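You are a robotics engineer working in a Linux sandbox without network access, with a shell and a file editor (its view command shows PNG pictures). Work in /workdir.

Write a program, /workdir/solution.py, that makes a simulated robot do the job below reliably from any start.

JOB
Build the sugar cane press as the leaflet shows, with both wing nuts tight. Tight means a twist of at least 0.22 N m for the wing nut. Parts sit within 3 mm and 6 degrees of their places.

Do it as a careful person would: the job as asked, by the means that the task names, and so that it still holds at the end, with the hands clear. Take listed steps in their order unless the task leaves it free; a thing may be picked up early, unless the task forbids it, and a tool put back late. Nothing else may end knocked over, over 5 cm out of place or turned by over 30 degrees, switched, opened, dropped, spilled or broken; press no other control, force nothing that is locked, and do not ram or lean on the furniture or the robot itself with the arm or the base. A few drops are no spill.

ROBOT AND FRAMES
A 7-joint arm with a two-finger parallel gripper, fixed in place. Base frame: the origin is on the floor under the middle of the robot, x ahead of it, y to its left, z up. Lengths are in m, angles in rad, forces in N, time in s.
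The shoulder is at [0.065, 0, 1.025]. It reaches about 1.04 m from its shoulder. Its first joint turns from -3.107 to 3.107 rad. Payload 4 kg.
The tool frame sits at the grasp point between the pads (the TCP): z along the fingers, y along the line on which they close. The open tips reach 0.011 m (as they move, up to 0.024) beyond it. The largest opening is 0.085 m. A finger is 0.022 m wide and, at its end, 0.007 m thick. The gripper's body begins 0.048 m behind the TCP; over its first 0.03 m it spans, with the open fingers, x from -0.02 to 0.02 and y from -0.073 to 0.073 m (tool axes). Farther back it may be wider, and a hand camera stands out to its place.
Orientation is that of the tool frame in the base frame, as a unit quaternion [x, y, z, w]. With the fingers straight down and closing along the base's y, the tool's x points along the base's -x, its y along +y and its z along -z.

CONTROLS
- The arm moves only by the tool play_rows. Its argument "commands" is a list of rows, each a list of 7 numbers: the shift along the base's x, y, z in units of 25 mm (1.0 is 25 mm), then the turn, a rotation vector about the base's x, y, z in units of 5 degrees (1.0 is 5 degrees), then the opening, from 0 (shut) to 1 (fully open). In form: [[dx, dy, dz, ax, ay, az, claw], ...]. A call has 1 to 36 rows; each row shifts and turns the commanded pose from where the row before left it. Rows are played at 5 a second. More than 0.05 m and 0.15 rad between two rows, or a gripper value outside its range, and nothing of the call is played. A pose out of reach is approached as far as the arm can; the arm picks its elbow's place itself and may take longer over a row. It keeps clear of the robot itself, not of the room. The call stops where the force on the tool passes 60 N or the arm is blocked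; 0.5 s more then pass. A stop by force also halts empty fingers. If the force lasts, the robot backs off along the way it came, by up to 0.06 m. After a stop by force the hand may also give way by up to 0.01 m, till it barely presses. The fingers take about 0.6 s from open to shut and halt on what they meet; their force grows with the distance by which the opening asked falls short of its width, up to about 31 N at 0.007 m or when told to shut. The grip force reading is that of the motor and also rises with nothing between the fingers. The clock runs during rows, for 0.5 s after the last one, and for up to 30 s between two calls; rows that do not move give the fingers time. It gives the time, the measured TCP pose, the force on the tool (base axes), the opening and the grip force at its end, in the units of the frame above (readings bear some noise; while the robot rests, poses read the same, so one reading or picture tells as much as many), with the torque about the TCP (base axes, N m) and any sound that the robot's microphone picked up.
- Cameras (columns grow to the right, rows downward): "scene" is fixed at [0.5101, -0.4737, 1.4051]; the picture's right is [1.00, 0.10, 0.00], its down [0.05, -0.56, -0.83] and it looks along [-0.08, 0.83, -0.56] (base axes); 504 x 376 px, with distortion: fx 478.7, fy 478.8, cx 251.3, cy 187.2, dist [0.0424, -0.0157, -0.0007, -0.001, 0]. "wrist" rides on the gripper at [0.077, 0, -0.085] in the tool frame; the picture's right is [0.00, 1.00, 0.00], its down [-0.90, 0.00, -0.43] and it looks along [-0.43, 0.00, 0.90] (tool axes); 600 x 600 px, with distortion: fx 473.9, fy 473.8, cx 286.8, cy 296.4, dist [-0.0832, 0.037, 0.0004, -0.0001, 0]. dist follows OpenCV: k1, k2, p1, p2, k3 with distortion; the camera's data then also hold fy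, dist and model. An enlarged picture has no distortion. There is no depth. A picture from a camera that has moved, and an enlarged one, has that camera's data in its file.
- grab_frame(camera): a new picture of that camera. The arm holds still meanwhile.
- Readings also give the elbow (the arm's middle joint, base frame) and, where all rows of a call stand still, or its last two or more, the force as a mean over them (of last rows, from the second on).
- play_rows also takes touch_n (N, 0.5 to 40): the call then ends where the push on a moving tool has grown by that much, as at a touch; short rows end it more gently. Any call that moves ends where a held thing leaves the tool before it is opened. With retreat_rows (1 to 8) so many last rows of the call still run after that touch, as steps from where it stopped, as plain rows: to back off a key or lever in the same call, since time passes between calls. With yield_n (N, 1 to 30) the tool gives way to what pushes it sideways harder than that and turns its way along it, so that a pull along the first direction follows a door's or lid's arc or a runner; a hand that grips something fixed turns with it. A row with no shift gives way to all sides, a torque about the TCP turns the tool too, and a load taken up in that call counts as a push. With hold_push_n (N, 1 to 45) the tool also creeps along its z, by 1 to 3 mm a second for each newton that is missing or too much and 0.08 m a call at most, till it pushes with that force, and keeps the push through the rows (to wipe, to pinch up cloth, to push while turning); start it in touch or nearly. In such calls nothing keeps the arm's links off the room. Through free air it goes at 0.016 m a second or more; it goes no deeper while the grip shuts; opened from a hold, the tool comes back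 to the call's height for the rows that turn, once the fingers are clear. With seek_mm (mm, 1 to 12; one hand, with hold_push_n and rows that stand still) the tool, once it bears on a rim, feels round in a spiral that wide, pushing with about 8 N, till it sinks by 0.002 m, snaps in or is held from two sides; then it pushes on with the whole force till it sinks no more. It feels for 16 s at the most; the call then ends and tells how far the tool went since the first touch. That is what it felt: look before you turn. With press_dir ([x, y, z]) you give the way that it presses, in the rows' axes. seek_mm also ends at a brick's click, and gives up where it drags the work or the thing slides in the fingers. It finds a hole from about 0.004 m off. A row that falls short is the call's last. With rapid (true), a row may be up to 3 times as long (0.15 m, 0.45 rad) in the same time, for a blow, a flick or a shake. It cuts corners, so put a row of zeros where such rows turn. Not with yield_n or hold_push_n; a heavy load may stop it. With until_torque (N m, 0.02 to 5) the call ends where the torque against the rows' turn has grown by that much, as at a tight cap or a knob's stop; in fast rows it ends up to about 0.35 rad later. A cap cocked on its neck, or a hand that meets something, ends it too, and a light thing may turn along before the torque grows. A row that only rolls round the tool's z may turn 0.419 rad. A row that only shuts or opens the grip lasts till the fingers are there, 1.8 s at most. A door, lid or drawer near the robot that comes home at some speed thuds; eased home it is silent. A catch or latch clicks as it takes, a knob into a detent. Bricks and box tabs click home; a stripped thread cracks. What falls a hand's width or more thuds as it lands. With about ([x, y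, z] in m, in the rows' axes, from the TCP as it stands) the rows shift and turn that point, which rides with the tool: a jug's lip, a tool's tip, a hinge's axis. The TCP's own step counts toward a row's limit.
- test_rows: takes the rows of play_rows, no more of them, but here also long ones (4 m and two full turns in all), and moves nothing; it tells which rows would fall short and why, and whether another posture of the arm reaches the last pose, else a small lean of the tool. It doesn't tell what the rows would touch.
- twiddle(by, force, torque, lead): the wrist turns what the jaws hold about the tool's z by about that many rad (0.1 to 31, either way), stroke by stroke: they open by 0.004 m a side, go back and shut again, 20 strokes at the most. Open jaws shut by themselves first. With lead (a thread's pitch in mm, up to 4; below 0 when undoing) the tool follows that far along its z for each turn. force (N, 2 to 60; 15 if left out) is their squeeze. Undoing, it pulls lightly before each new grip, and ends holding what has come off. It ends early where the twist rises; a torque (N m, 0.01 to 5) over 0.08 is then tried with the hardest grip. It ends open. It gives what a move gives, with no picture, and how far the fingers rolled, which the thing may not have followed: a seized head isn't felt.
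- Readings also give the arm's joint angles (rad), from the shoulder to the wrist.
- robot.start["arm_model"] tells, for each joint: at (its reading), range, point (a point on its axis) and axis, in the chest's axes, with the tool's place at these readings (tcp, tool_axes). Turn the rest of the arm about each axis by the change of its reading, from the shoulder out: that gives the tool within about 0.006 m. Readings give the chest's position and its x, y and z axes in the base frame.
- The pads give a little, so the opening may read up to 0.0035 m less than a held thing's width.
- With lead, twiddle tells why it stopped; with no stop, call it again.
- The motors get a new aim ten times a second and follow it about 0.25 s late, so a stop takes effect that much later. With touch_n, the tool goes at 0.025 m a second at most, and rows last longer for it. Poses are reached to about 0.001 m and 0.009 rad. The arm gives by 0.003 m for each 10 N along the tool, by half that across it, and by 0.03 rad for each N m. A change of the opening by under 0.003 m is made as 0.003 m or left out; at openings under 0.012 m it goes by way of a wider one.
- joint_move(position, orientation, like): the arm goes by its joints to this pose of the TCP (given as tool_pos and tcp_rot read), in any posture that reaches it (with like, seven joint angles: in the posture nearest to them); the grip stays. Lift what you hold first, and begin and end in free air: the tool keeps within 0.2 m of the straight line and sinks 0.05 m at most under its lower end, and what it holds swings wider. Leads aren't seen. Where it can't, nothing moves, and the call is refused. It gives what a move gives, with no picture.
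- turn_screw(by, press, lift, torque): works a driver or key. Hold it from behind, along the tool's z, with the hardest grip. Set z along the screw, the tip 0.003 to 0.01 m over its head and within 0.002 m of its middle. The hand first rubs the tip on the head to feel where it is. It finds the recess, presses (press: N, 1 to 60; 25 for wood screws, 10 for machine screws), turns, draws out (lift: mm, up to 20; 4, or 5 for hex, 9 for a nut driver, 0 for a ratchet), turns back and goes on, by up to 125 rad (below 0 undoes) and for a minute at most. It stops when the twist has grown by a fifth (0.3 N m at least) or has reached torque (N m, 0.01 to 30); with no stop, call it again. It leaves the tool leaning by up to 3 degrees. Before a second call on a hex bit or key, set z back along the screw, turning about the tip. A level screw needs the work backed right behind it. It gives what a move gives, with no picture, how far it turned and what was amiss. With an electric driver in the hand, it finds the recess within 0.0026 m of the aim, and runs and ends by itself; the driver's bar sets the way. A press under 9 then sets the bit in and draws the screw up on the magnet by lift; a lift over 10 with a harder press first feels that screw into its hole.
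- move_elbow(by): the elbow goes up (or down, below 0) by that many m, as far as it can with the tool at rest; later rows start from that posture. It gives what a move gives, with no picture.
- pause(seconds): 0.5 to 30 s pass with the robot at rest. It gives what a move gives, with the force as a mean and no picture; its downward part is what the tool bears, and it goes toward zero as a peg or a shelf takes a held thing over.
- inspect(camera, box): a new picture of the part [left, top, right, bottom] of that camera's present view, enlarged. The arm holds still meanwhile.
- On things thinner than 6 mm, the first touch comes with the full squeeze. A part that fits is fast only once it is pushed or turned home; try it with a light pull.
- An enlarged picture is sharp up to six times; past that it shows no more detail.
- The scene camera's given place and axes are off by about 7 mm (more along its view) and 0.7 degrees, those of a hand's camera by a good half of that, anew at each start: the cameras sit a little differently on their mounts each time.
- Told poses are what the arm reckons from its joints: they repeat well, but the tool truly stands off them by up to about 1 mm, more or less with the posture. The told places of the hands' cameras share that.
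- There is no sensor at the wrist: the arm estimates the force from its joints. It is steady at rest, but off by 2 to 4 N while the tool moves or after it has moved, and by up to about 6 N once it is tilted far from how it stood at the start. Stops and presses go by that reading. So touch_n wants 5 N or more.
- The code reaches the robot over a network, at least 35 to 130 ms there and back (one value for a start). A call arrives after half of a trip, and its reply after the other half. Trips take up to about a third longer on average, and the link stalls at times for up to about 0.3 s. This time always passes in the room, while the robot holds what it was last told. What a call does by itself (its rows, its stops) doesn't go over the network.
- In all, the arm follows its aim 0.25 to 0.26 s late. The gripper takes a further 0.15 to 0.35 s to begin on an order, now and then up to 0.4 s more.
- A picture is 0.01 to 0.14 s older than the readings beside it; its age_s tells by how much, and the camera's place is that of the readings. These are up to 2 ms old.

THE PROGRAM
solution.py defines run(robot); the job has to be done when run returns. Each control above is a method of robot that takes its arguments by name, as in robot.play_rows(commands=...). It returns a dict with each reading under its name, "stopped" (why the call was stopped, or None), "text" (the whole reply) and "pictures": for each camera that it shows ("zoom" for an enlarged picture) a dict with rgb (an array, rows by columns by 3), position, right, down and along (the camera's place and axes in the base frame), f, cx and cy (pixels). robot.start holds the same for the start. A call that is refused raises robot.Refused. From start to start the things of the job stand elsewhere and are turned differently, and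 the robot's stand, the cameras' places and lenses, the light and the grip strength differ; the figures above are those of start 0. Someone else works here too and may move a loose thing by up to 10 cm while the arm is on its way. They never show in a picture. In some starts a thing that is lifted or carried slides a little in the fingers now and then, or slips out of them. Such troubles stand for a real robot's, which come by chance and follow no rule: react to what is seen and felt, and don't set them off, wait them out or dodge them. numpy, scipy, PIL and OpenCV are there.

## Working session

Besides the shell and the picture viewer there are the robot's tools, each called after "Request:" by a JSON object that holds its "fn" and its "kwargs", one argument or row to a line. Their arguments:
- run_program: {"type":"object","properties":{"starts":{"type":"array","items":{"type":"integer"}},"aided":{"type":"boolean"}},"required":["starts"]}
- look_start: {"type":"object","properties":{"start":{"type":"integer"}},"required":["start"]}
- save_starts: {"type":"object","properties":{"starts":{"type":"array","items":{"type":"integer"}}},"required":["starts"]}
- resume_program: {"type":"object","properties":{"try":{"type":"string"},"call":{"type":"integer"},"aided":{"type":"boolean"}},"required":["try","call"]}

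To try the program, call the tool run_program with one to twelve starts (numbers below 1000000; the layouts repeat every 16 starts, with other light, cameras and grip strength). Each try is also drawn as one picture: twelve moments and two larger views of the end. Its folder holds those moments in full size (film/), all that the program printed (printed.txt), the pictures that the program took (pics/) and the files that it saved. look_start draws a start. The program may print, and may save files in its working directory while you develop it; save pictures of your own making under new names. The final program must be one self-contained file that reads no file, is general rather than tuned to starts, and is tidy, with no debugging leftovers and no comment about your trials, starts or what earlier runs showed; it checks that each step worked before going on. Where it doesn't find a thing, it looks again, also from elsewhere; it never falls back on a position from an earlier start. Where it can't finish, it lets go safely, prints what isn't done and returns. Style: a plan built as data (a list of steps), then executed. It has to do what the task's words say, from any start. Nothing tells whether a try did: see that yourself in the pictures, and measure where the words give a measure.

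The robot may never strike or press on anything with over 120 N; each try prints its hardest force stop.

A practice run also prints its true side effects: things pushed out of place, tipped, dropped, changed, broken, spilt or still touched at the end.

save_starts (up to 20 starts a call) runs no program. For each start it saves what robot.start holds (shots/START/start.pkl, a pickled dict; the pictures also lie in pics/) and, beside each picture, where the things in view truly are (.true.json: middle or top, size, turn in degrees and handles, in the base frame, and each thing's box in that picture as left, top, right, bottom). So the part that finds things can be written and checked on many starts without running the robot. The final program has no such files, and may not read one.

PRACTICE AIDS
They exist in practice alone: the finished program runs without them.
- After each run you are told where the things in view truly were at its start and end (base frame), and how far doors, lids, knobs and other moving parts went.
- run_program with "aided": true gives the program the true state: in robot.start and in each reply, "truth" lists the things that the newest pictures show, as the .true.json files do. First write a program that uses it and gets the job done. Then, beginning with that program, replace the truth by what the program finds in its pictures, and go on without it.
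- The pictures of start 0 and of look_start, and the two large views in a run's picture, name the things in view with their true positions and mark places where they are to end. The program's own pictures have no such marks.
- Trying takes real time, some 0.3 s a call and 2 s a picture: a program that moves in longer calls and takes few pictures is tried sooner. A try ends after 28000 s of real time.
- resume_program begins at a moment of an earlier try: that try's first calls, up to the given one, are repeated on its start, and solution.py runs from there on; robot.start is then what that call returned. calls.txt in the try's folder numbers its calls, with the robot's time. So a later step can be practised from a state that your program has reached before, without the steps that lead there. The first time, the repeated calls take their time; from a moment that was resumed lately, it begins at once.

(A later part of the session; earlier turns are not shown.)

Request:
{"fn": "run_program", "kwargs": {
  "starts": [118,122,85,124,125,126,127,128,129,130,131,132]
}}

```text
start 118: the program ran to its end; ended at 1539 s after 1141 calls; force stops 0; side effects: none; picture: runs/080_start118/film.png
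truly, at the start (base frame, m): red press base middle [0.486, -0.034, 0.817], turned -89.0 degrees; brass bush middle [0.285, 0.183, 0.762], turned -143.0 degrees; brass bush middle [0.294, 0.237, 0.762], turned 82.0 degrees; fluted roller middle [0.485, 0.255, 0.816], turned 171.0 degrees; iron gear middle [0.377, -0.225, 0.758], turned -142.0 degrees; brass bush middle [0.398, 0.346, 0.762], turned 57.0 degrees; brass bush middle [0.488, 0.353, 0.762], turned -4.0 degrees; fluted roller middle [0.567, 0.389, 0.816], turned -23.0 degrees; iron gear middle [0.277, -0.257, 0.756], turned -135.0 degrees; brass bush middle [0.542, 0.3, 0.762], turned 156.0 degrees; brass bush middle [0.613, 0.246, 0.762], turned -46.0 degrees; fluted roller middle [0.562, 0.151, 0.816], turned 128.0 degrees; iron gear middle [0.43, -0.406, 0.758], turned -104.0 degrees; red top plate middle [0.568, -0.303, 0.766], turned -89.0 degrees; turning bar middle [0.336, -0.036, 0.787], turned -89.0 degrees; wing nut middle [0.597, -0.045, 0.76], turned -144.0 degrees
truly, at the end (base frame, m): red press base middle [0.485, -0.034, 0.817], turned -89.0 degrees; fluted roller middle [0.479, -0.003, 0.84], turned 99.0 degrees; iron gear middle [0.48, -0.065, 0.882], turned -78.0 degrees; fluted roller middle [0.48, -0.065, 0.84], turned -77.0 degrees; iron gear middle [0.479, -0.003, 0.882], turned 12.0 degrees; iron gear middle [0.511, -0.034, 0.882], turned 0.0 degrees; red top plate middle [0.495, -0.034, 0.862], turned -89.0 degrees; turning bar middle [0.511, -0.035, 0.923], turned 91.0 degrees; wing nut middle [0.494, 0.058, 0.879], turned 52.0 degrees; wing nut middle [0.496, -0.126, 0.879], turned 56.0 degrees; green work board middle [0.45, -0.034, 0.756], turned -89.0 degrees; bar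 rest middle [0.339, -0.036, 0.762], turned -89.0 degrees; cane press leaflet middle [0.774, 0.219, 0.873], turned -94.0 degrees
To fit the upper left bush: the bush is not in the fingers.
To fit the upper left bush: the bush is not where it was seen.
To fit the back gear: the gear is not in the fingers.
The press is built.

start 122: the program ran to its end; ended at 1642 s after 1210 calls; force stops 0; side effects: none; picture: runs/080_start122/film.png
truly, at the start (base frame, m): red press base middle [0.585, 0.12, 0.817], turned -90.0 degrees; brass bush middle [0.382, 0.501, 0.762], turned -80.0 degrees; brass bush middle [0.662, 0.567, 0.753], turned 51.0 degrees; fluted roller middle [0.415, 0.439, 0.816], turned 60.0 degrees; iron gear middle [0.538, -0.079, 0.758], turned 48.0 degrees; brass bush middle [0.548, 0.482, 0.762], turned 101.0 degrees; brass bush middle [0.504, 0.546, 0.762], turned 173.0 degrees; fluted roller middle [0.433, 0.366, 0.816], turned -52.0 degrees; iron gear middle [0.376, -0.043, 0.757], turned 77.0 degrees; brass bush middle [0.627, 0.453, 0.762], turned -177.0 degrees; brass bush middle [0.664, 0.382, 0.762], turned -16.0 degrees; fluted roller middle [0.694, 0.487, 0.816], turned -117.0 degrees; iron gear middle [0.563, -0.317, 0.755], turned -43.0 degrees; red top plate middle [0.665, -0.15, 0.766], turned -90.0 degrees; turning bar middle [0.435, 0.12, 0.787], turned -90.0 degrees; wing nut middle [0.563, -0.161, 0.76], turned -152.0 degrees
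truly, at the end (base frame, m): red press base middle [0.585, 0.12, 0.817], turned -90.0 degrees; fluted roller middle [0.579, 0.151, 0.84], turned 11.0 degrees; iron gear middle [0.612, 0.12, 0.882], turned 0.0 degrees; iron gear middle [0.58, 0.151, 0.882], turned 101.0 degrees; fluted roller middle [0.581, 0.09, 0.84], turned -167.0 degrees; iron gear middle [0.581, 0.089, 0.882], turned 101.0 degrees; red top plate middle [0.596, 0.12, 0.862], turned -90.0 degrees; turning bar middle [0.612, 0.12, 0.923], turned -89.0 degrees; wing nut middle [0.595, 0.212, 0.879], turned 49.0 degrees; wing nut middle [0.595, 0.028, 0.879], turned 50.0 degrees; green work board middle [0.55, 0.12, 0.756], turned -90.0 degrees; bar rest middle [0.439, 0.12, 0.762], turned -90.0 degrees; cane press leaflet middle [0.874, 0.363, 0.873], turned -81.0 degrees
To fit the lower back bush: the bush is not where it was seen.
To fit the lower back bush: the bush is not in the fingers.
To fit the turning bar: the bar is not in the fingers.
The press is built.

start 85: the program ran to its end; ended at 1467 s after 1119 calls; force stops 0; side effects: none; picture: runs/080_start85/film.png
truly, at the start (base frame, m): red press base middle [0.585, 0.12, 0.817], turned -90.0 degrees; brass bush middle [0.494, 0.573, 0.753], turned -171.0 degrees; brass bush middle [0.594, 0.598, 0.75], turned -16.0 degrees; fluted roller middle [0.426, 0.464, 0.816], turned 54.0 degrees; iron gear middle [0.373, 0.036, 0.755], turned 17.0 degrees; brass bush middle [0.689, 0.528, 0.762], turned -116.0 degrees; brass bush middle [0.594, 0.462, 0.762], turned 71.0 degrees; fluted roller middle [0.54, 0.43, 0.773], turned 1.0 degrees; iron gear middle [0.427, -0.046, 0.758], turned -97.0 degrees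; brass bush middle [0.709, 0.464, 0.762], turned -64.0 degrees; brass bush middle [0.669, 0.298, 0.762], turned 124.0 degrees; fluted roller middle [0.655, 0.376, 0.816], turned -109.0 degrees; iron gear middle [0.583, -0.171, 0.758], turned 169.0 degrees; red top plate middle [0.665, -0.15, 0.766], turned -90.0 degrees; turning bar middle [0.435, 0.12, 0.787], turned -90.0 degrees; wing nut middle [0.437, -0.249, 0.76], turned -80.0 degrees
truly, at the end (base frame, m): red press base middle [0.585, 0.12, 0.817], turned -90.0 degrees; fluted roller middle [0.58, 0.151, 0.84], turned 12.0 degrees; iron gear middle [0.579, 0.09, 0.882], turned 11.0 degrees; fluted roller middle [0.579, 0.09, 0.84], turned 11.0 degrees; iron gear middle [0.611, 0.121, 0.882], turned -90.0 degrees; iron gear middle [0.58, 0.151, 0.882], turned 102.0 degrees; red top plate middle [0.595, 0.121, 0.862], turned -90.0 degrees; turning bar middle [0.611, 0.121, 0.923], turned -89.0 degrees; wing nut middle [0.595, 0.028, 0.879], turned 54.0 degrees; wing nut middle [0.595, 0.212, 0.879], turned -127.0 degrees; green work board middle [0.55, 0.12, 0.756], turned -90.0 degrees; bar rest middle [0.439, 0.12, 0.762], turned -90.0 degrees; cane press leaflet middle [0.876, 0.383, 0.873], turned -92.0 degrees
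To fit the lower right bush: the bush is not in the fingers.
To fit the upper right bush: the bush is not in the fingers.
To fit the right gear: the gear is not in the fingers.
The press is built.

start 124: the program ran to its end; ended at 1304 s after 1153 calls; force stops 0; side effects: none; picture: runs/080_start124/film.png
truly, at the start (base frame, m): red press base middle [0.35, 0.437, 0.817], turned 154.0 degrees; brass bush middle [0.052, 0.653, 0.762], turned 177.0 degrees; brass bush middle [-0.039, 0.521, 0.762], turned -46.0 degrees; fluted roller middle [0.085, 0.366, 0.804], turned 7.0 degrees; iron gear middle [0.43, 0.245, 0.758], turned 153.0 degrees; brass bush middle [0.077, 0.53, 0.762], turned 54.0 degrees; brass bush middle [-0.006, 0.488, 0.762], turned 127.0 degrees; fluted roller middle [0.144, 0.638, 0.816], turned -72.0 degrees; iron gear middle [0.509, 0.219, 0.758], turned -45.0 degrees; brass bush middle [0.124, 0.75, 0.762], turned -98.0 degrees; brass bush middle [0.236, 0.665, 0.762], turned -164.0 degrees; fluted roller middle [0.205, 0.587, 0.818], turned -45.0 degrees; iron gear middle [0.576, 0.09, 0.758], turned -107.0 degrees; red top plate middle [0.576, 0.293, 0.766], turned -45.0 degrees; turning bar middle [0.223, 0.322, 0.787], turned -45.0 degrees; wing nut middle [0.474, 0.31, 0.76], turned -71.0 degrees
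truly, at the end (base frame, m): red press base middle [0.349, 0.438, 0.817], turned 154.0 degrees; fluted roller middle [0.38, 0.429, 0.84], turned -16.0 degrees; iron gear middle [0.338, 0.415, 0.882], turned 153.0 degrees; fluted roller middle [0.325, 0.457, 0.84], turned -105.0 degrees; iron gear middle [0.38, 0.429, 0.882], turned -105.0 degrees; fluted roller middle [0.338, 0.415, 0.84], turned -26.0 degrees; iron gear middle [0.324, 0.458, 0.882], turned -15.0 degrees; red top plate middle [0.346, 0.429, 0.862], turned 154.0 degrees; turning bar middle [0.338, 0.416, 0.923], turned -26.0 degrees; wing nut middle [0.427, 0.388, 0.879], turned 121.0 degrees; wing nut middle [0.263, 0.469, 0.879], turned 115.0 degrees; green work board middle [0.304, 0.403, 0.756], turned -45.0 degrees; bar rest middle [0.225, 0.325, 0.762], turned -45.0 degrees
To put on the right wing nut: the nut is not where it was seen.
The press is built.

start 125: the program ran to its end; ended at 731 s after 750 calls; force stops 0; side effects: none; picture: runs/080_start125/film.png
truly, at the start (base frame, m): red press base middle [0.553, 0.074, 0.817], turned -4.0 degrees; brass bush middle [0.632, 0.19, 0.762], turned 61.0 degrees; brass bush middle [0.337, 0.169, 0.762], turned -108.0 degrees; fluted roller middle [0.489, 0.343, 0.816], turned 70.0 degrees; iron gear middle [0.454, -0.16, 0.758], turned -169.0 degrees; brass bush middle [0.615, 0.463, 0.753], turned 161.0 degrees; brass bush middle [0.363, 0.415, 0.762], turned -74.0 degrees; fluted roller middle [0.515, 0.281, 0.816], turned 92.0 degrees; iron gear middle [0.407, -0.365, 0.758], turned -58.0 degrees; brass bush middle [0.63, 0.384, 0.762], turned 31.0 degrees; brass bush middle [0.612, 0.247, 0.762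], turned 7.0 degrees; fluted roller middle [0.56, 0.22, 0.818], turned -90.0 degrees; iron gear middle [0.404, -0.234, 0.758], turned -25.0 degrees; red top plate middle [0.615, -0.25, 0.766], turned -90.0 degrees; turning bar middle [0.385, 0.02, 0.787], turned -90.0 degrees; wing nut middle [0.678, -0.095, 0.75], turned -39.0 degrees
truly, at the end (base frame, m): red press base middle [0.553, 0.074, 0.817], turned -4.0 degrees; brass bush middle [0.631, -0.031, 0.762], turned -78.0 degrees; brass bush middle [0.56, -0.033, 0.762], turned 113.0 degrees; fluted roller middle [0.489, 0.343, 0.816], turned 70.0 degrees; iron gear middle [0.454, -0.16, 0.758], turned -169.0 degrees; brass bush middle [0.615, 0.463, 0.753], turned 161.0 degrees; brass bush middle [0.363, 0.415, 0.762], turned -74.0 degrees; fluted roller middle [0.515, 0.281, 0.816], turned 92.0 degrees; iron gear middle [0.407, -0.365, 0.758], turned -58.0 degrees; brass bush middle [0.63, 0.384, 0.762], turned 31.0 degrees; brass bush middle [0.614, 0.247, 0.762], turned 10.0 degrees; fluted roller middle [0.56, 0.22, 0.818], turned -90.0 degrees; iron gear middle [0.404, -0.234, 0.758], turned -25.0 degrees; red top plate middle [0.615, -0.25, 0.766], turned -90.0 degrees; turning bar middle [0.385, 0.02, 0.787], turned -90.0 degrees; wing nut middle [0.678, -0.095, 0.75], turned -39.0 degrees
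To fit the lower back bush: the press is not where it was seen.
To fit the lower back bush: the press is not where it was seen.
To fit the lower back bush: the press is not where it was seen.
To fit the lower back bush: the press is not where it was seen.
To fit the lower back bush: the bush is not in the fingers.
To fit the lower back bush: the bush is not in the fingers.
To fit the lower back bush: the press is not where it was seen.
To fit the lower back bush: the press is not where it was seen.
Not done: fit the lower back bush; fit the lower left bush; fit the lower right bush; fit the back roller; fit the left roller; fit the right roller; fit the top plate; fit the upper back bush; fit the upper left bush; fit the upper right bush; put on the left wing nut; put on the right wing nut; tighten the left wing nut; tighten the right wing nut; fit the back gear; fit the left gear; fit the right gear; fit the turning bar.

start 126: the program ran to its end; ended at 1143 s after 839 calls; force stops 0; side effects: none; picture: runs/080_start126/film.png
truly, at the start (base frame, m): red press base middle [0.485, -0.08, 0.817], turned -90.0 degrees; brass bush middle [0.335, 0.257, 0.762], turned 176.0 degrees; brass bush middle [0.592, 0.025, 0.762], turned 108.0 degrees; fluted roller middle [0.293, 0.108, 0.816], turned -160.0 degrees; iron gear middle [0.474, -0.297, 0.758], turned -90.0 degrees; brass bush middle [0.426, 0.4, 0.75], turned -137.0 degrees; brass bush middle [0.29, 0.201, 0.762], turned 125.0 degrees; fluted roller middle [0.423, 0.292, 0.816], turned -168.0 degrees; iron gear middle [0.432, -0.36, 0.758], turned 87.0 degrees; brass bush middle [0.556, 0.197, 0.762], turned 99.0 degrees; brass bush middle [0.51, 0.275, 0.762], turned -90.0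 degrees; fluted roller middle [0.606, 0.112, 0.816], turned 136.0 degrees; iron gear middle [0.329, -0.291, 0.758], turned 7.0 degrees; red top plate middle [0.565, -0.35, 0.766], turned -90.0 degrees; turning bar middle [0.335, -0.08, 0.787], turned -90.0 degrees; wing nut middle [0.32, -0.364, 0.76], turned -50.0 degrees
truly, at the end (base frame, m): red press base middle [0.484, -0.08, 0.817], turned -90.0 degrees; fluted roller middle [0.48, -0.049, 0.84], turned -169.0 degrees; iron gear middle [0.511, -0.08, 0.882], turned -90.0 degrees; fluted roller middle [0.48, -0.111, 0.84], turned 102.0 degrees; iron gear middle [0.48, -0.111, 0.882], turned -169.0 degrees; iron gear middle [0.48, -0.049, 0.882], turned 12.0 degrees; red top plate middle [0.495, -0.08, 0.862], turned -90.0 degrees; turning bar middle [0.512, -0.08, 0.923], turned -90.0 degrees; wing nut middle [0.495, 0.012, 0.879], turned -122.0 degrees; wing nut middle [0.494, -0.172, 0.879], turned 53.0 degrees; green work board middle [0.45, -0.08, 0.756], turned -90.0 degrees; bar rest middle [0.339, -0.08, 0.762], turned -90.0 degrees
The press is built.

start 127: the program ran to its end; ended at 1346 s after 1055 calls; force stops 0; side effects: none; picture: runs/080_start127/film.png
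truly, at the start (base frame, m): red press base middle [0.366, 0.39, 0.817], turned -45.0 degrees; brass bush middle [0.153, 0.602, 0.762], turned -134.0 degrees; brass bush middle [0.002, 0.499, 0.762], turned -8.0 degrees; fluted roller middle [0.077, 0.529, 0.773], turned 42.0 degrees; iron gear middle [0.424, 0.499, 0.758], turned -50.0 degrees; brass bush middle [0.15, 0.301, 0.753], turned 11.0 degrees; brass bush middle [0.12, 0.716, 0.762], turned -168.0 degrees; fluted roller middle [0.052, 0.617, 0.816], turned -19.0 degrees; iron gear middle [0.504, 0.423, 0.758], turned -60.0 degrees; brass bush middle [0.208, 0.68, 0.762], turned 11.0 degrees; brass bush middle [0.134, 0.66, 0.762], turned -45.0 degrees; fluted roller middle [0.279, 0.64, 0.816], turned 103.0 degrees; iron gear middle [0.521, 0.13, 0.758], turned -101.0 degrees; red top plate middle [0.612, 0.254, 0.766], turned -45.0 degrees; turning bar middle [0.211, 0.458, 0.787], turned 42.0 degrees; wing nut middle [0.682, 0.082, 0.751], turned -103.0 degrees
truly, at the end (base frame, m): red press base middle [0.366, 0.39, 0.817], turned -45.0 degrees; fluted roller middle [0.384, 0.364, 0.84], turned -34.0 degrees; iron gear middle [0.385, 0.408, 0.882], turned -44.0 degrees; fluted roller middle [0.341, 0.409, 0.84], turned -33.0 degrees; iron gear middle [0.341, 0.409, 0.882], turned -126.0 degrees; iron gear middle [0.385, 0.364, 0.882], turned 56.0 degrees; red top plate middle [0.374, 0.397, 0.862], turned -46.0 degrees; turning bar middle [0.384, 0.408, 0.923], turned 134.0 degrees; wing nut middle [0.309, 0.463, 0.879], turned -89.0 degrees; wing nut middle [0.438, 0.332, 0.879], turned 103.0 degrees; green work board middle [0.341, 0.366, 0.756], turned -45.0 degrees; bar rest middle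 [0.262, 0.288, 0.762], turned -45.0 degrees; cane press leaflet middle [0.412, 0.753, 0.873], turned -53.0 degrees
To fit the turning bar: the bar is not in the fingers.
The press is built.

start 128: the program ran to its end; ended at 1209 s after 966 calls; force stops 0; side effects: none; picture: runs/080_start128/film.png
truly, at the start (base frame, m): red press base middle [0.524, 0.402, 0.817], turned 48.0 degrees; brass bush middle [0.332, 0.282, 0.762], turned 78.0 degrees; brass bush middle [0.189, 0.421, 0.762], turned -93.0 degrees; fluted roller middle [0.42, 0.485, 0.816], turned -53.0 degrees; iron gear middle [0.622, 0.109, 0.758], turned -36.0 degrees; brass bush middle [0.133, 0.46, 0.753], turned -37.0 degrees; brass bush middle [0.348, 0.458, 0.762], turned 68.0 degrees; fluted roller middle [0.144, 0.701, 0.816], turned 113.0 degrees; iron gear middle [0.479, 0.148, 0.758], turned -176.0 degrees; brass bush middle [0.344, 0.689, 0.762], turned -135.0 degrees; brass bush middle [0.325, 0.638, 0.762], turned -142.0 degrees; fluted roller middle [0.254, 0.696, 0.816], turned -87.0 degrees; iron gear middle [0.557, 0.222, 0.758], turned 59.0 degrees; red top plate middle [0.718, 0.293, 0.766], turned -45.0 degrees; turning bar middle [0.364, 0.322, 0.787], turned -45.0 degrees; wing nut middle [0.535, 0.097, 0.76], turned 89.0 degrees
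truly, at the end (base frame, m): red press base middle [0.524, 0.402, 0.817], turned 48.0 degrees; fluted roller middle [0.505, 0.42, 0.84], turned -42.0 degrees; iron gear middle [0.548, 0.422, 0.882], turned -30.0 degrees; fluted roller middle [0.548, 0.422, 0.84], turned 59.0 degrees; iron gear middle [0.508, 0.375, 0.882], turned -118.0 degrees; fluted roller middle [0.508, 0.376, 0.84], turned -121.0 degrees; iron gear middle [0.505, 0.42, 0.882], turned 137.0 degrees; red top plate middle [0.516, 0.409, 0.862], turned 49.0 degrees; turning bar middle [0.505, 0.42, 0.923], turned 49.0 degrees; wing nut middle [0.577, 0.478, 0.879], turned -168.0 degrees; wing nut middle [0.455, 0.34, 0.879], turned -165.0 degrees; green work board middle [0.446, 0.403, 0.756], turned -45.0 degrees; bar rest middle [0.367, 0.325, 0.762], turned -45.0 degrees
To fit the lower right bush: the bush is not in the fingers.
The press is built.

start 129: the program ran to its end; ended at 1376 s after 1084 calls; force stops 0; side effects: none; picture: runs/080_start129/film.png
truly, at the start (base frame, m): red press base middle [0.435, 0.463, 0.817], turned -45.0 degrees; brass bush middle [0.38, 0.638, 0.762], turned 31.0 degrees; brass bush middle [0.025, 0.569, 0.753], turned 81.0 degrees; fluted roller middle [0.168, 0.486, 0.816], turned 37.0 degrees; iron gear middle [0.484, 0.261, 0.758], turned -67.0 degrees; brass bush middle [0.054, 0.666, 0.762], turned -4.0 degrees; brass bush middle [0.185, 0.665, 0.762], turned 50.0 degrees; fluted roller middle [0.301, 0.458, 0.773], turned -132.0 degrees; iron gear middle [0.559, 0.529, 0.758], turned -22.0 degrees; brass bush middle [0.26, 0.776, 0.762], turned -76.0 degrees; brass bush middle [0.262, 0.673, 0.762], turned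 160.0 degrees; fluted roller middle [0.203, 0.732, 0.816], turned 173.0 degrees; iron gear middle [0.657, 0.244, 0.758], turned 56.0 degrees; red top plate middle [0.682, 0.329, 0.766], turned -45.0 degrees; turning bar middle [0.329, 0.357, 0.787], turned -45.0 degrees; wing nut middle [0.605, 0.081, 0.76], turned -92.0 degrees
truly, at the end (base frame, m): red press base middle [0.435, 0.463, 0.817], turned -45.0 degrees; iron gear middle [0.409, 0.482, 0.882], turned -124.0 degrees; fluted roller middle [0.453, 0.437, 0.84], turned -124.0 degrees; iron gear middle [0.454, 0.482, 0.882], turned -44.0 degrees; fluted roller middle [0.41, 0.481, 0.84], turned 146.0 degrees; iron gear middle [0.453, 0.437, 0.882], turned 146.0 degrees; red top plate middle [0.443, 0.47, 0.862], turned -45.0 degrees; turning bar middle [0.453, 0.482, 0.923], turned -44.0 degrees; wing nut middle [0.507, 0.405, 0.879], turned 102.0 degrees; wing nut middle [0.377, 0.535, 0.879], turned 102.0 degrees; green work board middle [0.41, 0.438, 0.756], turned -45.0 degrees; bar rest middle [0.331, 0.36, 0.762], turned -45.0 degrees; cane press leaflet middle [0.438, 0.858, 0.873], turned -48.0 degrees
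To fit the lower right bush: the bush is not in the fingers.
To fit the top plate: the plate is not in the fingers.
To fit the upper back bush: the bush is not where it was seen.
The press is built.

start 130: the program ran to its end; ended at 1433 s after 1206 calls; force stops 0; side effects: none; picture: runs/080_start130/film.png
truly, at the start (base frame, m): red press base middle [0.446, 0.387, 0.817], turned -46.0 degrees; brass bush middle [0.086, 0.506, 0.762], turned -18.0 degrees; brass bush middle [0.072, 0.562, 0.762], turned 129.0 degrees; fluted roller middle [0.159, 0.545, 0.816], turned 13.0 degrees; iron gear middle [0.34, 0.195, 0.757], turned 35.0 degrees; brass bush middle [0.133, 0.647, 0.762], turned 134.0 degrees; brass bush middle [0.428, 0.559, 0.762], turned 63.0 degrees; fluted roller middle [0.109, 0.427, 0.804], turned 97.0 degrees; iron gear middle [0.501, 0.06, 0.758], turned -151.0 degrees; brass bush middle [0.393, 0.615, 0.762], turned 96.0 degrees; brass bush middle [0.23, 0.697, 0.762], turned -92.0 degrees; fluted roller middle [0.336, 0.655, 0.816], turned 25.0 degrees; iron gear middle [0.597, 0.013, 0.758], turned -32.0 degrees; red top plate middle [0.691, 0.248, 0.766], turned -46.0 degrees; turning bar middle [0.338, 0.282, 0.787], turned -46.0 degrees; wing nut middle [0.506, 0.201, 0.76], turned 131.0 degrees
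truly, at the end (base frame, m): red press base middle [0.446, 0.387, 0.817], turned -46.0 degrees; brass bush middle [0.463, 0.361, 0.784], turned -78.0 degrees; fluted roller middle [0.421, 0.405, 0.84], turned -37.0 degrees; iron gear middle [0.463, 0.361, 0.882], turned 55.0 degrees; brass bush middle [0.463, 0.361, 0.866], turned 87.0 degrees; fluted roller middle [0.463, 0.361, 0.84], turned 54.0 degrees; iron gear middle [0.466, 0.405, 0.882], turned -138.0 degrees; iron gear middle [0.421, 0.406, 0.882], turned -35.0 degrees; red top plate middle [0.453, 0.394, 0.862], turned -46.0 degrees; turning bar middle [0.466, 0.405, 0.923], turned -46.0 degrees; wing nut middle [0.389, 0.46, 0.879], turned -80.0 degrees; wing nut middle [0.517, 0.328, 0.879], turned 97.0 degrees; green work board middle [0.421, 0.362, 0.756], turned -46.0 degrees; bar rest middle [0.341, 0.285, 0.762], turned -46.0 degrees; cane press leaflet middle [0.492, 0.782, 0.873], turned -44.0 degrees
To fit the left roller: the roller is not in the fingers.
To put on the left wing nut: the nut is not in the fingers.
The press is built.

start 131: the program ran to its end; ended at 1138 s after 896 calls; force stops 0; side effects: none; picture: runs/080_start131/film.png
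truly, at the start (base frame, m): red press base middle [0.4, 0.357, 0.817], turned -45.0 degrees; brass bush middle [-0.002, 0.525, 0.762], turned -54.0 degrees; brass bush middle [0.077, 0.588, 0.762], turned -28.0 degrees; fluted roller middle [0.171, 0.569, 0.816], turned -12.0 degrees; iron gear middle [0.664, 0.025, 0.758], turned -129.0 degrees; brass bush middle [0.104, 0.644, 0.762], turned 134.0 degrees; brass bush middle [0.103, 0.534, 0.762], turned 117.0 degrees; fluted roller middle [0.422, 0.515, 0.816], turned 125.0 degrees; iron gear middle [0.416, 0.072, 0.758], turned 167.0 degrees; brass bush middle [0.25, 0.559, 0.762], turned -49.0 degrees; brass bush middle [0.201, 0.655, 0.762], turned -148.0 degrees; fluted roller middle [0.327, 0.556, 0.816], turned -155.0 degrees; iron gear middle [0.538, 0.054, 0.758], turned 68.0 degrees; red top plate middle [0.647, 0.223, 0.766], turned -45.0 degrees; turning bar middle [0.293, 0.251, 0.787], turned -45.0 degrees; wing nut middle [0.567, 0.374, 0.76], turned 37.0 degrees
truly, at the end (base frame, m): red press base middle [0.4, 0.357, 0.817], turned -45.0 degrees; fluted roller middle [0.418, 0.331, 0.84], turned -33.0 degrees; iron gear middle [0.418, 0.33, 0.882], turned -33.0 degrees; iron gear middle [0.419, 0.375, 0.882], turned 134.0 degrees; fluted roller middle [0.375, 0.375, 0.84], turned -123.0 degrees; iron gear middle [0.375, 0.375, 0.882], turned 57.0 degrees; red top plate middle [0.408, 0.364, 0.862], turned -45.0 degrees; turning bar middle [0.419, 0.375, 0.923], turned -45.0 degrees; wing nut middle [0.342, 0.429, 0.879], turned 99.0 degrees; wing nut middle [0.472, 0.299, 0.879], turned 104.0 degrees; green work board middle [0.375, 0.332, 0.756], turned -45.0 degrees; bar rest middle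 [0.296, 0.254, 0.762], turned -45.0 degrees
The press is built.

start 132: the program ran to its end; ended at 1326 s after 1062 calls; force stops 0; side effects: none; picture: runs/080_start132/film.png
truly, at the start (base frame, m): red press base middle [0.367, 0.46, 0.817], turned -52.0 degrees; brass bush middle [0.146, 0.378, 0.753], turned 148.0 degrees; brass bush middle [0.189, 0.792, 0.762], turned -38.0 degrees; fluted roller middle [0.024, 0.575, 0.816], turned -100.0 degrees; iron gear middle [0.579, 0.209, 0.758], turned -86.0 degrees; brass bush middle [0.194, 0.554, 0.762], turned -40.0 degrees; brass bush middle [0.008, 0.707, 0.75], turned 19.0 degrees; fluted roller middle [0.417, 0.594, 0.816], turned 138.0 degrees; iron gear middle [0.513, 0.052, 0.758], turned -121.0 degrees; brass bush middle [0.229, 0.661, 0.762], turned -113.0 degrees; brass bush middle [0.242, 0.752, 0.762], turned -32.0 degrees; fluted roller middle [0.304, 0.649, 0.816], turned 135.0 degrees; iron gear middle [0.659, 0.105, 0.758], turned -119.0 degrees; red top plate middle [0.646, 0.282, 0.766], turned -46.0 degrees; turning bar middle [0.293, 0.32, 0.787], turned -46.0 degrees; wing nut middle [0.457, 0.142, 0.76], turned 4.0 degrees
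truly, at the end (base frame, m): red press base middle [0.366, 0.46, 0.817], turned -52.0 degrees; fluted roller middle [0.382, 0.432, 0.84], turned -131.0 degrees; iron gear middle [0.388, 0.477, 0.882], turned -52.0 degrees; iron gear middle [0.344, 0.482, 0.882], turned -131.0 degrees; fluted roller middle [0.343, 0.482, 0.84], turned 139.0 degrees; iron gear middle [0.382, 0.432, 0.882], turned -41.0 degrees; red top plate middle [0.375, 0.467, 0.862], turned -52.0 degrees; turning bar middle [0.388, 0.477, 0.923], turned -51.0 degrees; wing nut middle [0.431, 0.394, 0.879], turned -88.0 degrees; wing nut middle [0.318, 0.539, 0.879], turned -87.0 degrees; green work board middle [0.376, 0.399, 0.756], turned -46.0 degrees; bar rest middle [0.296, 0.322, 0.762], turned -46.0 degrees; cane press leaflet middle [0.464, 0.822, 0.873], turned -52.0 degrees
To fit the turning bar: there is no way to take the bar.
The press is built.
```

```bash
cd /workdir; head -70 runs/080_start125/log.txt | cut -c1-200; ls runs/080_start125 | tr '\n' ' '
```

```text
[0s c0] == find the press
[7s c5]   scan +bar[-125, 49, 28]t0m0.44
[16s c9]   scan +plate[267, 117, 17]t1m0.76
[49s c28]    trouble: the robot refused to joint_move (it found no way there; nothing moved)
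[89s c49] bearings base [585.2 113.6 726.9] yaw 175.7 lean [0. 0.] cam [-1.5  1.1  0.5] [-3.2  0.6 -2. ] front 0.209 leaflet ['[-258.9  240.8  -12. ] yaw -6.2 lean [-0.  0.]']
[89s c49] == find the parts
[106s c51]    watch_base base 0.11 shift [ 2.7  0.5 -0. ] turn [-0.   0.  -2.4]
[106s c51]    track_base base 0.30 shift [ 0.6  1.5 -0. ] turn [-0.   0.  -0.2]
[106s c51]    REFIND base [-0. -0.  0.] yaw 0.0 lean [0. 0.]
[106s c65]   scan +plate[-148, 3, 72]t61m0.36 +bush[-172, 126, 10]t0m0.65 +bush[-394, -148, 10]t1m0.64 +bush[-229, 105, 10]t1m0.66 +bush[-367, 121, 10]t1m0.70 +bush[-445, 104, 1]t70m0.65 +roller[-262,
[115s c67]    watch_base base 0.10 shift [0.5 0.9 0. ] turn [-0.  -0.   0.1]
[115s c67]    track_base base 0.39 shift [-0.8  2.5 -0. ] turn [0.  0.  0.8]
[115s c67]    REFIND base [0. 0. 0.] yaw -0.0 lean [0. 0.]
[115s c83]   scan -plate[-148, 3, 72]t61m0.36 +bar[-35, -124, 12]t0m0.36 +plate[-13, 24, -19]t89m0.36 +bush[-149, -172, 10]t2m0.48 +gear[180, -49, 6]t1m0.60 +nut[110, 170, 6]t81m0.40
[125s c91]   scan +gear[385, -94, 8]t6m0.74 +gear[253, -99, 6]t0m0.57 +nut[285, -184, -3]t94m0.35
[136s c95]    watch_base base 0.10 shift [ 0.9  0.9 -0. ] turn [ 0.   0.  -1.3]
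[136s c95]    track_base base 0.27 shift [-0.  -0.2 -0. ] turn [-0.   0.  -0.2]
[136s c95]    REFIND base [0. 0. 0.] yaw -0.0 lean [0. 0.]
[136s c124]   scan -bar[-35, -124, 12]t0m0.36 -plate[-13, 24, -19]t89m0.36 +plate[-142, -4, 59]t59m0.27 +nut[-176, -178, 4]t135m0.29
[152s c128]   study roller score 0.59 moved 4.8 tilt 0 [-202.3   51.4    4.3] yaw 91.8 lean [-0.2 -0.1]
[155s c130]    watch_base base 0.13 shift [-0.8  2.2  0. ] turn [0.  0.  0.8]
[155s c130]    track_base base 0.28 shift [ 2.2 -2.4  0. ] turn [-0.  -0.   0.3]
[155s c130]    REFIND base [0. 0. 0.] yaw -0.0 lean [0. 0.]
[155s c142]   scan -plate[-142, -4, 59]t59m0.27 -nut[-176, -178, 4]t135m0.29 +bar[5, -119, 9]t160m0.37
[164s c146]   study bar score 0.61 moved 44.1 tilt 0 [   0.9 -120.5    2.4] yaw -179.2 lean [-0.3 -0.3]
[168s c148]    watch_base base 0.08 shift [-1.7  0.6  0. ] turn [-0.  -0.   1.2]
[168s c148]    track_base base 0.30 shift [1.3 2.2 0. ] turn [ 0.  -0.  -0.2]
[168s c148]    REFIND base [0. 0. 0.] yaw -0.0 lean [0. 0.]
[168s c175]   scan +nut[-25, -118, 9]t95m0.37
[168s c175]    trouble: the plate is not where it was seen
[182s c183]   scan -nut[110, 170, 6]t81m0.40 +nut[111, 176, 7]t77m0.49
[188s c187]   study nut score 0.67 moved 4.0 tilt 80 [102.  179.5   4.6] yaw 28.6 lean [44.  66.7]
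[198s c200]   study nut score 0.54 moved 3.7 tilt 94 [ 296.  -178.8    0.7] yaw -95.2 lean [ 27.9 -89.4]
[204s c208]   scan +plate[268, 114, 14]t1m0.72 +nut[4, 46, 18]t84m0.36
[210s c224]   scan -nut[-25, -118, 9]t95m0.37
[210s c224]    trouble: the nut is not where it was seen
[216s c247]   scan -nut[4, 46, 18]t84m0.36
[216s c247]    trouble: the nut is not where it was seen
[216s c247] survey {'bush': 6, 'roller': 3, 'gear': 3, 'nut': 2, 'bar': 1, 'plate': 1}
[216s c247] == fit the lower back bush
[226s c249]    watch_base base 0.08 shift [ 0.3  0.6 -0. ] turn [ 0.  -0.   0.5]
[226s c249]    track_base base 0.21 shift [-1.1  0.5  0. ] turn [-0.   0.  -0.1]
[226s c249]    REFIND base [0. 0. 0.] yaw -0.0 lean [0. 0.]
[226s c260]   scan +nut[-124, -93, 8]t90m0.24 +nut[-92, -66, 14]t42m0.26
[234s c264]   study bush score 0.72 moved 2.0 tilt 0 [-173.   123.9    0.1] yaw 90.9 lean [-0.4 -0.1]
[234s c264]   plan w30.0 play 6.0 lean 0 up None 0.8s
[237s c266]    reach_round bush 0.70 shift [-1.1 -0.1  0. ] turn [-0.7  1.7  0. ]
[240s c268]    guarded8 free left [-0.  -0.5  0.5] F [ 2.7  1.4 -2.1]
[244s c272]    load 0.58/0.60 gap 29.6 shift [ 0.4  0.1 -0.8] turn [ 0.  -1.6  0. ]
[246s c274]    load 0.41/0.42 gap 29.6 shift [ 0.3  0.  -0.4] turn [0.  0.2 0. ]
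[246s c275]    track_base base 0.06 shift [-0.9  0.1  0. ] turn [-0.  -0.   0.3]
[248s c277]    track_base base 0.41 shift [ 1.2 -0.2  0. ] turn [-0.  -0.   0.1]
[248s c277]    REFIND base [29.5 32.5  0. ] yaw 0.4 lean [0. 0.]
[248s c277]    trouble: the press is not where it was seen
To fit the lower back bush: the press is not where it was seen.
[248s c277] !! recover
[248s c278]    load 0.57/0.60 gap 29.6 shift [ 0.2 -0.  -0.2] turn [0.2 0.3 0. ]
[253s c280]    load 0.58/0.59 gap 29.6 shift [ 0.2  0.  -0.2] turn [0.1 0.3 0. ]
[258s c282]    guarded6 free left [ 0.3 -0.2  4. ] F [ 1.6  0.5 -1.3]
[261s c285]   put [ 50. 127.  -0.] yaw 70.9 lean [-0. -0.]
[263s c287]    watch_base base 0.18 shift [ 0.5  0.1 -0. ] turn [0.  0.  0.1]
[263s c287]    track_base base 0.18 shift [ 0.3  0.2 -0. ] turn [0.  0.  0.3]
[263s c287]    REFIND base [0. 0. 0.] yaw -0.0 lean [0. 0.]
[263s c288]    in place: None
[269s c292]    watch_base base 0.23 shift [-2.6 -0.2 -0. ] turn [ 0.  0. -1.]
[269s c292]    track_base base 0.23 shift [ 1.5 -0.5 -0. ] turn [-0.   0.  -0.5]
[269s c292]    REFIND base [-0.  0.  0.] yaw -0.0 lean [0. 0.]
[269s c303]   scan -nut[-124, -93, 8]t90m0.24 -nut[-92, -66, 14]t42m0.26
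[281s c308]    watch_base base 0.39 shift [1.2 1.6 0. ] turn [ 0.   0.  -0.9]
[288s c319] survey {'bush': 6, 'roller': 3, 'gear': 3, 'nut': 2, 'bar': 1, 'plate': 1}
calls.txt ck247.pkl ck49.pkl film film.png log.txt pics printed.txt rc277.pkl rc346.pkl rc410.pkl rc487.pkl rc544.pkl rc607.pkl rc663.pkl solution.py v0005_scan.jpg v0009_scan.jpg v0051_refind.jpg v0051_track_base.jpg v0051_watch_base.jpg v0065_scan.jpg v0067_refind.jpg v0067_track_base.jpg v0067_watch_base.jpg v0083_scan.jpg v0091_scan.jpg v0095_refind.jpg v0095_track_base.jpg v0095_watch_base.jpg v0124_scan.jpg v0128_study.jpg v0130_refind.jpg v0130_track_base.jpg v0130_watch_base.jpg v0142_scan.jpg v0146_study.jpg v0148_refind.jpg v0148_track_base.jpg v0148_watch_base.jpg v0175_scan.jpg v0183_scan.jpg v0187_study.jpg v0200_study.jpg v0208_scan.jpg v0224_scan.jpg v0247_scan.jpg v0249_refind.jpg v0249_track_base.jpg v0249_watch_base.jpg v0260_scan.jpg v0264_study.jpg v0266_reach_round.jpg v0272_load.jpg v0274_load.jpg v0275_track_base.jpg v0277_refind.jpg v0277_track_base.jpg v0278_load.jpg v0280_load.jpg v0287_refind.jpg v0287_track_base.jpg v0287_watch_base.jpg v0288_notplaced.jpg v0292_refind.jpg v0292_track_base.jpg v0292_watch_base.jpg v0303_scan.jpg v0308_watch_base.jpg v0333_study.jpg v0335_reach_round.jpg v0341_load.jpg v0343_load.jpg v0344_track_base.jpg v0346_refind.jpg v0346_track_base.jpg v0347_load.jpg v0349_load.jpg v0356_refind.jpg v0356_track_base.jpg v0356_watch_base.jpg v0357_notplaced.jpg v0361_refind.jpg v0361_track_base.jpg v0361_watch_base.jpg v0374_watch_base.jpg v0397_study.jpg v0399_reach_round.jpg v0405_load.jpg v0407_load.jpg v0408_track_base.jpg v0410_refind.jpg v0410_track_base.jpg v0411_load.jpg v0413_load.jpg v0420_refind.jpg v0420_track_base.jpg v0420_watch_base.jpg v0421_notplaced.jpg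 v0425_refind.jpg v0425_track_base.jpg v0425_watch_base.jpg v0439_watch_base.jpg v0448_scan.jpg v0454_refind.jpg v0454_track_base.jpg v0454_watch_base.jpg v0463_scan.jpg v0474_study.jpg v0476_reach_round.jpg v0482_load.jpg v0484_load.jpg v0485_track_base.jpg v0487_refind.jpg v0487_track_base.jpg v0488_load.jpg v0490_load.jpg v0497_watch_base.jpg v0498_notplaced.jpg v0501_refind.jpg v0501_track_base.jpg v0501_watch_base.jpg v0515_watch_base.jpg v0537_study.jpg v0539_reach_round.jpg v0549_refind.jpg v0549_track_base.jpg v0549_watch_base.jpg v0550_notplaced.jpg v0553_refind.jpg v0553_track_base.jpg v0553_watch_base.jpg v0561_scan.jpg v0566_scan.jpg v0568_watch_base.jpg v0577_scan.jpg v0583_refind.jpg v0583_track_base.jpg v0583_watch_base.jpg v0593_scan.jpg v0595_refind.jpg v0595_track_base.jpg v0595_watch_base.jpg v0600_study.jpg v0602_reach_round.jpg v0612_watch_base.jpg v0613_notplaced.jpg v0615_refind.jpg v0615_track_base.jpg v0615_watch_base.jpg v0618_scan.jpg v0625_watch_base.jpg v0648_study.jpg v0650_reach_round.jpg v0658_load.jpg v0660_load.jpg v0661_track_base.jpg v0663_refind.jpg v0663_track_base.jpg v0664_load.jpg v0666_load.jpg v0673_watch_base.jpg v0674_notplaced.jpg v0676_refind.jpg v0676_track_base.jpg v0676_watch_base.jpg v0693_watch_base.jpg v0702_scan.jpg v0708_refind.jpg v0708_track_base.jpg v0708_watch_base.jpg v0718_scan.jpg v0727_study.jpg v0729_reach_round.jpg v0735_load.jpg v0737_load.jpg v0738_track_base.jpg v0740_refind.jpg v0740_track_base.jpg v0741_load.jpg v0743_load.jpg views.pkl 
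```

```bash
cd /workdir; cat src/30_vision.py
```

```text
# ---------------------------------------------------------------- fitting shapes to pictures
GREY, GREENISH, GREEN, WOOD, RED, BRASS = range(6)
BOARD_CHROMA = (-0.33, -0.19)


def chroma(rgb):
    """Red and blue relative to green, and brightness, all as logarithms."""
    image = np.log(cv2.GaussianBlur(rgb.astype(np.float32), (0, 0), 1.0) + 6)
    return image[..., 0] - image[..., 1], image[..., 2] - image[..., 1], image.mean(-1)


class Camera:
    """How a camera truly sits, relative to its told place, and its colour cast."""

    def __init__(self):
        self.error, self.cast = pose(), np.zeros(2)

    def balance(self, view):
        red, blue, _ = chroma(view.rgb)
        green = np.maximum(red, blue) < -0.07
        if green.mean() > 0.05:
            self.cast = np.array([np.median(red[green]), np.median(blue[green])]) - BOARD_CHROMA


class View:
    """One picture without distortion, and the hand as it stood in it."""

    def __init__(self, picture, camera, hand=None):
        self.rgb, self.camera, self.hand = picture["rgb"], camera, hand
        self.f, self.centre = picture["f"], np.array([picture["cx"], picture["cy"]])
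        axes = Rotation.from_matrix(np.c_[picture["right"], picture["down"], picture["along"]])
        self.told = pose(picture["position"], axes.as_matrix())
        self.levels = {}

    @property
    def T(self):
        return self.told @ self.camera.error

    @property
    def eye(self):
        return self.T[:3, 3]

    @cached_property
    def colours(self):
        red, blue = np.array(chroma(self.rgb)[:2]) - self.camera.cast[:, None, None]
        tests = [(blue < -0.55) & (-blue > 2.3 * red + 0.1) & (red > -0.2), (red > 0.2) & (blue > -0.45 * red),
                 (red > 0.08) & (blue < -0.12), (red < -0.25) & (blue < -0.07), np.maximum(red, blue) < -0.07]
        return np.select(tests, [BRASS, RED, WOOD, GREEN, GREENISH], GREY).astype(np.uint8)

    def covered(self, pixels, things, z):
        """Which of these pixels show one of the things, none of which lies under height z."""
        points, hit = self.on_plane(pixels, z), np.zeros(len(pixels), bool)
        for thing in things:
            hit[~hit] = thing.hides(points[~hit], self.eye)
        return hit

    def project(self, points):
        p = apply(inv(self.T), points)
        return self.f * p[..., :2] / np.maximum(p[..., 2:], 1e-3) + self.centre

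    def on_plane(self, pixels, z):
        T = self.T
        flat = (np.asarray(pixels, float) - self.centre) / self.f
        ray = flat @ T[:3, :2].T + T[:3, 2]
        return T[:3, 3] + ray * (z - T[2, 3]) / np.minimum(ray[..., 2:], -1e-3)

    def shows(self, pixels, margin=3):
        return ((pixels > margin) & (pixels < np.array(self.rgb.shape[1::-1]) - 1 - margin)).all(-1)

    def pixel_size(self, point):
        return max(apply(inv(self.T), point)[2], 0.02) / self.f

    def slopes(self, shrink):
        """The picture's colour slopes along x and y at about that coarseness, and the coarseness used."""
        shrink = 2 ** (max(0, round(2 * np.log2(shrink))) / 2)
        if shrink not in self.levels:
            image = np.log(self.rgb.astype(np.float32) + 25)
            image = cv2.GaussianBlur(image, (0, 0), max(1.0, 0.8 * shrink))
            image = cv2.warpAffine(image, np.eye(2, 3) / shrink, [int(n / shrink) for n in image.shape[1::-1]])
            self.levels[shrink] = [cv2.Sobel(image, -1, *d, scale=1 / 8) for d in ((1, 0), (0, 1))]
        return *self.levels[shrink], shrink

    def edges_of(self, thing, others=()):
        """Points and directions, in the thing's frame, of those of its edges that this picture shows."""
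        eye = self.eye
        own_eye = apply(inv(thing.T), eye)
        p, t = thing.shape.lines(own_eye)
        keep = self.shows(self.project(apply(thing.T, p))) & (np.abs((t * unit(p - own_eye)).sum(1)) < 0.94)
        for other in [thing, self.hand, *others]:
            if other is not None and keep.any():
                keep[keep] = ~other.hides(apply(thing.T, p[keep]), eye)
        return p[keep], t[keep]

    def normals(self, points, tangents):
        pixels = self.project(points)
        along = unit(self.project(points + 0.1 * MM * tangents) - pixels)
        return pixels, np.c_[-along[:, 1], along[:, 0]]


def edge_strength(gx, gy, nx, ny):
    """From 0 to 1: how clear an edge across the direction (nx, ny) is."""
    across, along = norm(gx * nx + gy * ny, axis=-1), norm(gy * nx - gx * ny, axis=-1)
    clear = np.maximum(across - 1.3 * along - 0.004, 0)
    return clear / (clear + 0.025), across


class Trace:
    """The edges that a picture has near the edges of a thing."""
    STEPS = np.arange(-9, 9.1, 0.5)

    def __init__(self, view, thing, reach, others):
        self.view, self.thing = view, thing
        self.points, tangents = view.edges_of(thing, others)
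        gx, gy, self.shrink = view.slopes(reach / 7 / view.pixel_size(thing.middle))
        self.pixels, self.normal = view.normals(apply(thing.T, self.points), tangents @ thing.T[:3, :3].T)
        if len(self.points):
            line = (self.pixels[:, None] / self.shrink + self.STEPS[:, None] * self.normal[:, None]).astype(np.float32)
            gx, gy = (cv2.remap(g, line, None, cv2.INTER_LINEAR) for g in (gx, gy))
            strength, s = edge_strength(gx, gy, self.normal[:, :1, None], self.normal[:, 1:, None])
            before, here, after = s[:, :-2], s[:, 1:-1], s[:, 2:]
            self.strength = strength[:, 1:-1] * ((here >= before) & (here > after))
            self.offset = self.STEPS[1:-1] + 0.25 * (after - before) / np.maximum(2 * here - before - after, 1e-9)

    def match(self, spread):
        """For each point: the distance to its best edge, that edge's weight, and the distance's slope."""
        T = self.view.T
        p = apply(inv(T) @ self.thing.T, self.points)
        flat = p[:, :2] / p[:, 2:]
        moved = ((self.view.f * flat + self.view.centre - self.pixels) * self.normal).sum(1) / self.shrink
        gaps = self.offset - moved[:, None]
        weights = self.strength * np.exp(-0.5 * np.minimum((gaps / spread) ** 2, 50))
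        rows, best = np.arange(len(p)), weights.argmax(1)
        slope = np.c_[self.normal, -(self.normal * flat).sum(1)] * self.view.f / self.shrink / p[:, 2:]
        return gaps[rows, best], weights[rows, best], slope @ T[:3, :3].T


FREE = (0.02, 0.02, 0.02, 0.5, 0.5, 0.5)
LEVEL = (0.02, 0.02, 0.02, 1e-5, 1e-5, 0.5)
SINGLE_VIEW = (0.02, 0.02, 1e-5, 0.5, 0.5, 0.5)
STEADY = (0.02, 0.02, 1e-6, 0.02, 0.02, 0.5)
HELD = (0.25 * MM, 0.25 * MM, 0.25 * MM, 0.01, 0.01, 0.02)
SEATED = (0.02, 0.02, 1e-6, 0.01, 0.01, 0.5)
ON_STUD = (0.2 * MM, 0.2 * MM, 0.02, 1e-3, 1e-3, 0.5)
RESTING = (0.02, 0.02, 1e-6, 1e-5, 1e-5, 0.5)


def fit(thing, views, reaches, others=(), sure=FREE, slips=()):
    """Moves the thing till its edges lie on those of the pictures, and scores the match from 0 to 1.

    reaches: how far off it may be in each round, in mm; sure: how far its shift and turn may stray;
    slips: further ways in which it may have moved, each a shift and a turn.
    """
    start = Thing(thing.kind, thing.T, thing.shape)
    stiffness = inv(np.diag(np.square(sure)) + sum(np.outer(slip, slip) for slip in slips))
    for reach in reaches:
        traces = [t for t in (Trace(v, thing, reach * MM, others) for v in views) if len(t.points)]
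        for spread in (5, 3.5, 2.5, 1.8, 1.3, 1.0):
            H, g = stiffness.copy(), stiffness @ np.r_[start.middle - thing.middle, rotvec(start.T @ inv(thing.T))]
            for trace in traces:
                gap, weight, push = trace.match(spread)
                J = np.c_[push, np.cross(apply(thing.T, trace.points) - thing.middle, push)]
                H += (J.T * weight) @ J / spread ** 2
                g += J.T @ (weight * gap) / spread ** 2
            H += 1e-3 * np.trace((H - stiffness)[:3, :3]) * np.diag(np.repeat([1, thing.shape.radius ** 2], 3))
            if thing.shape.folds == 0:
                H[3:, 3:] += 1e12 * np.outer(thing.T[:3, 2], thing.T[:3, 2])
            step = np.linalg.solve(H, g)
            thing.T = shifted(turned(thing.T, rot(step[3:]), thing.middle), step[:3])
    thing.score = np.concatenate([np.zeros(10)] + [t.match(1.2)[1] for t in traces]).mean()
    return thing


def sight_fingers(mount, views):
    """Where the open fingers seem to be in the tool frame, to a camera that sits as told."""
    views = [copy(view) for view in views]
    for view in views:
        view.told, view.hand, view.camera = mount, None, Camera()
    best, sure = Thing("fingers", pose(), open_fingers()), (0.02,) * 3 + (0.01,) * 3
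    for spacing in np.array([7, 4]) * MM:
        starts = [shifted(pose(best.T[:3, 3]), spacing * np.array(at)) for at in product((-1, 0, 1), (-1, 0, 1), range(-2, 3))]
        found = [fit(Thing("fingers", T, best.shape), views, (6, 3, 1.5, 0.8, 0.6), sure=sure) for T in starts]
        best = max([best, *found], key=lambda fingers: fingers.score)
    return best


def calibrate(camera, mount, fingers, thing, views):
    """Finds the camera's true seat from the fingers and from pictures of one level thing, which it puts where they agree."""
    cross, clear = np.r_[EYE[:2], -EYE[:2]], fingers.score > 0.6
    camera.error = inv(mount) @ inv(fingers.T) @ mount if clear else pose()
    fit(thing, views, (14, 7, 3), sure=LEVEL)
    seen = [(v.told, inv(v.T) @ fit(Thing(thing.kind, thing.T), [v], (6, 3, 1.5)).T) for v in views]
    marks, tips = thing.shape.middle + thing.shape.radius / 2 * cross, 0.06 * cross
    level = pose(thing.T[:3, 3], rz(yaw_of(thing.T)))

    def poses(x):
        return pose(x[:3], rot(x[3:6])), level @ pose(x[6:9], rz(x[9]))

    def misfit(x):
        error, T = poses(x)
        gaps = [(apply(told @ error @ own, marks) - apply(T, marks)).ravel() / (1 * MM) for told, own in seen]
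        gaps.append(clear * (apply(mount @ error @ inv(mount) @ fingers.T, tips) - tips).ravel() / (0.3 * MM))
        return np.concatenate(gaps + [x[:3] / (5 * MM), x[3:6] / (0.3 * DEG)])

    camera.error, thing.T = poses(least_squares(misfit, np.zeros(10), loss="soft_l1", x_scale=0.01).x)
```

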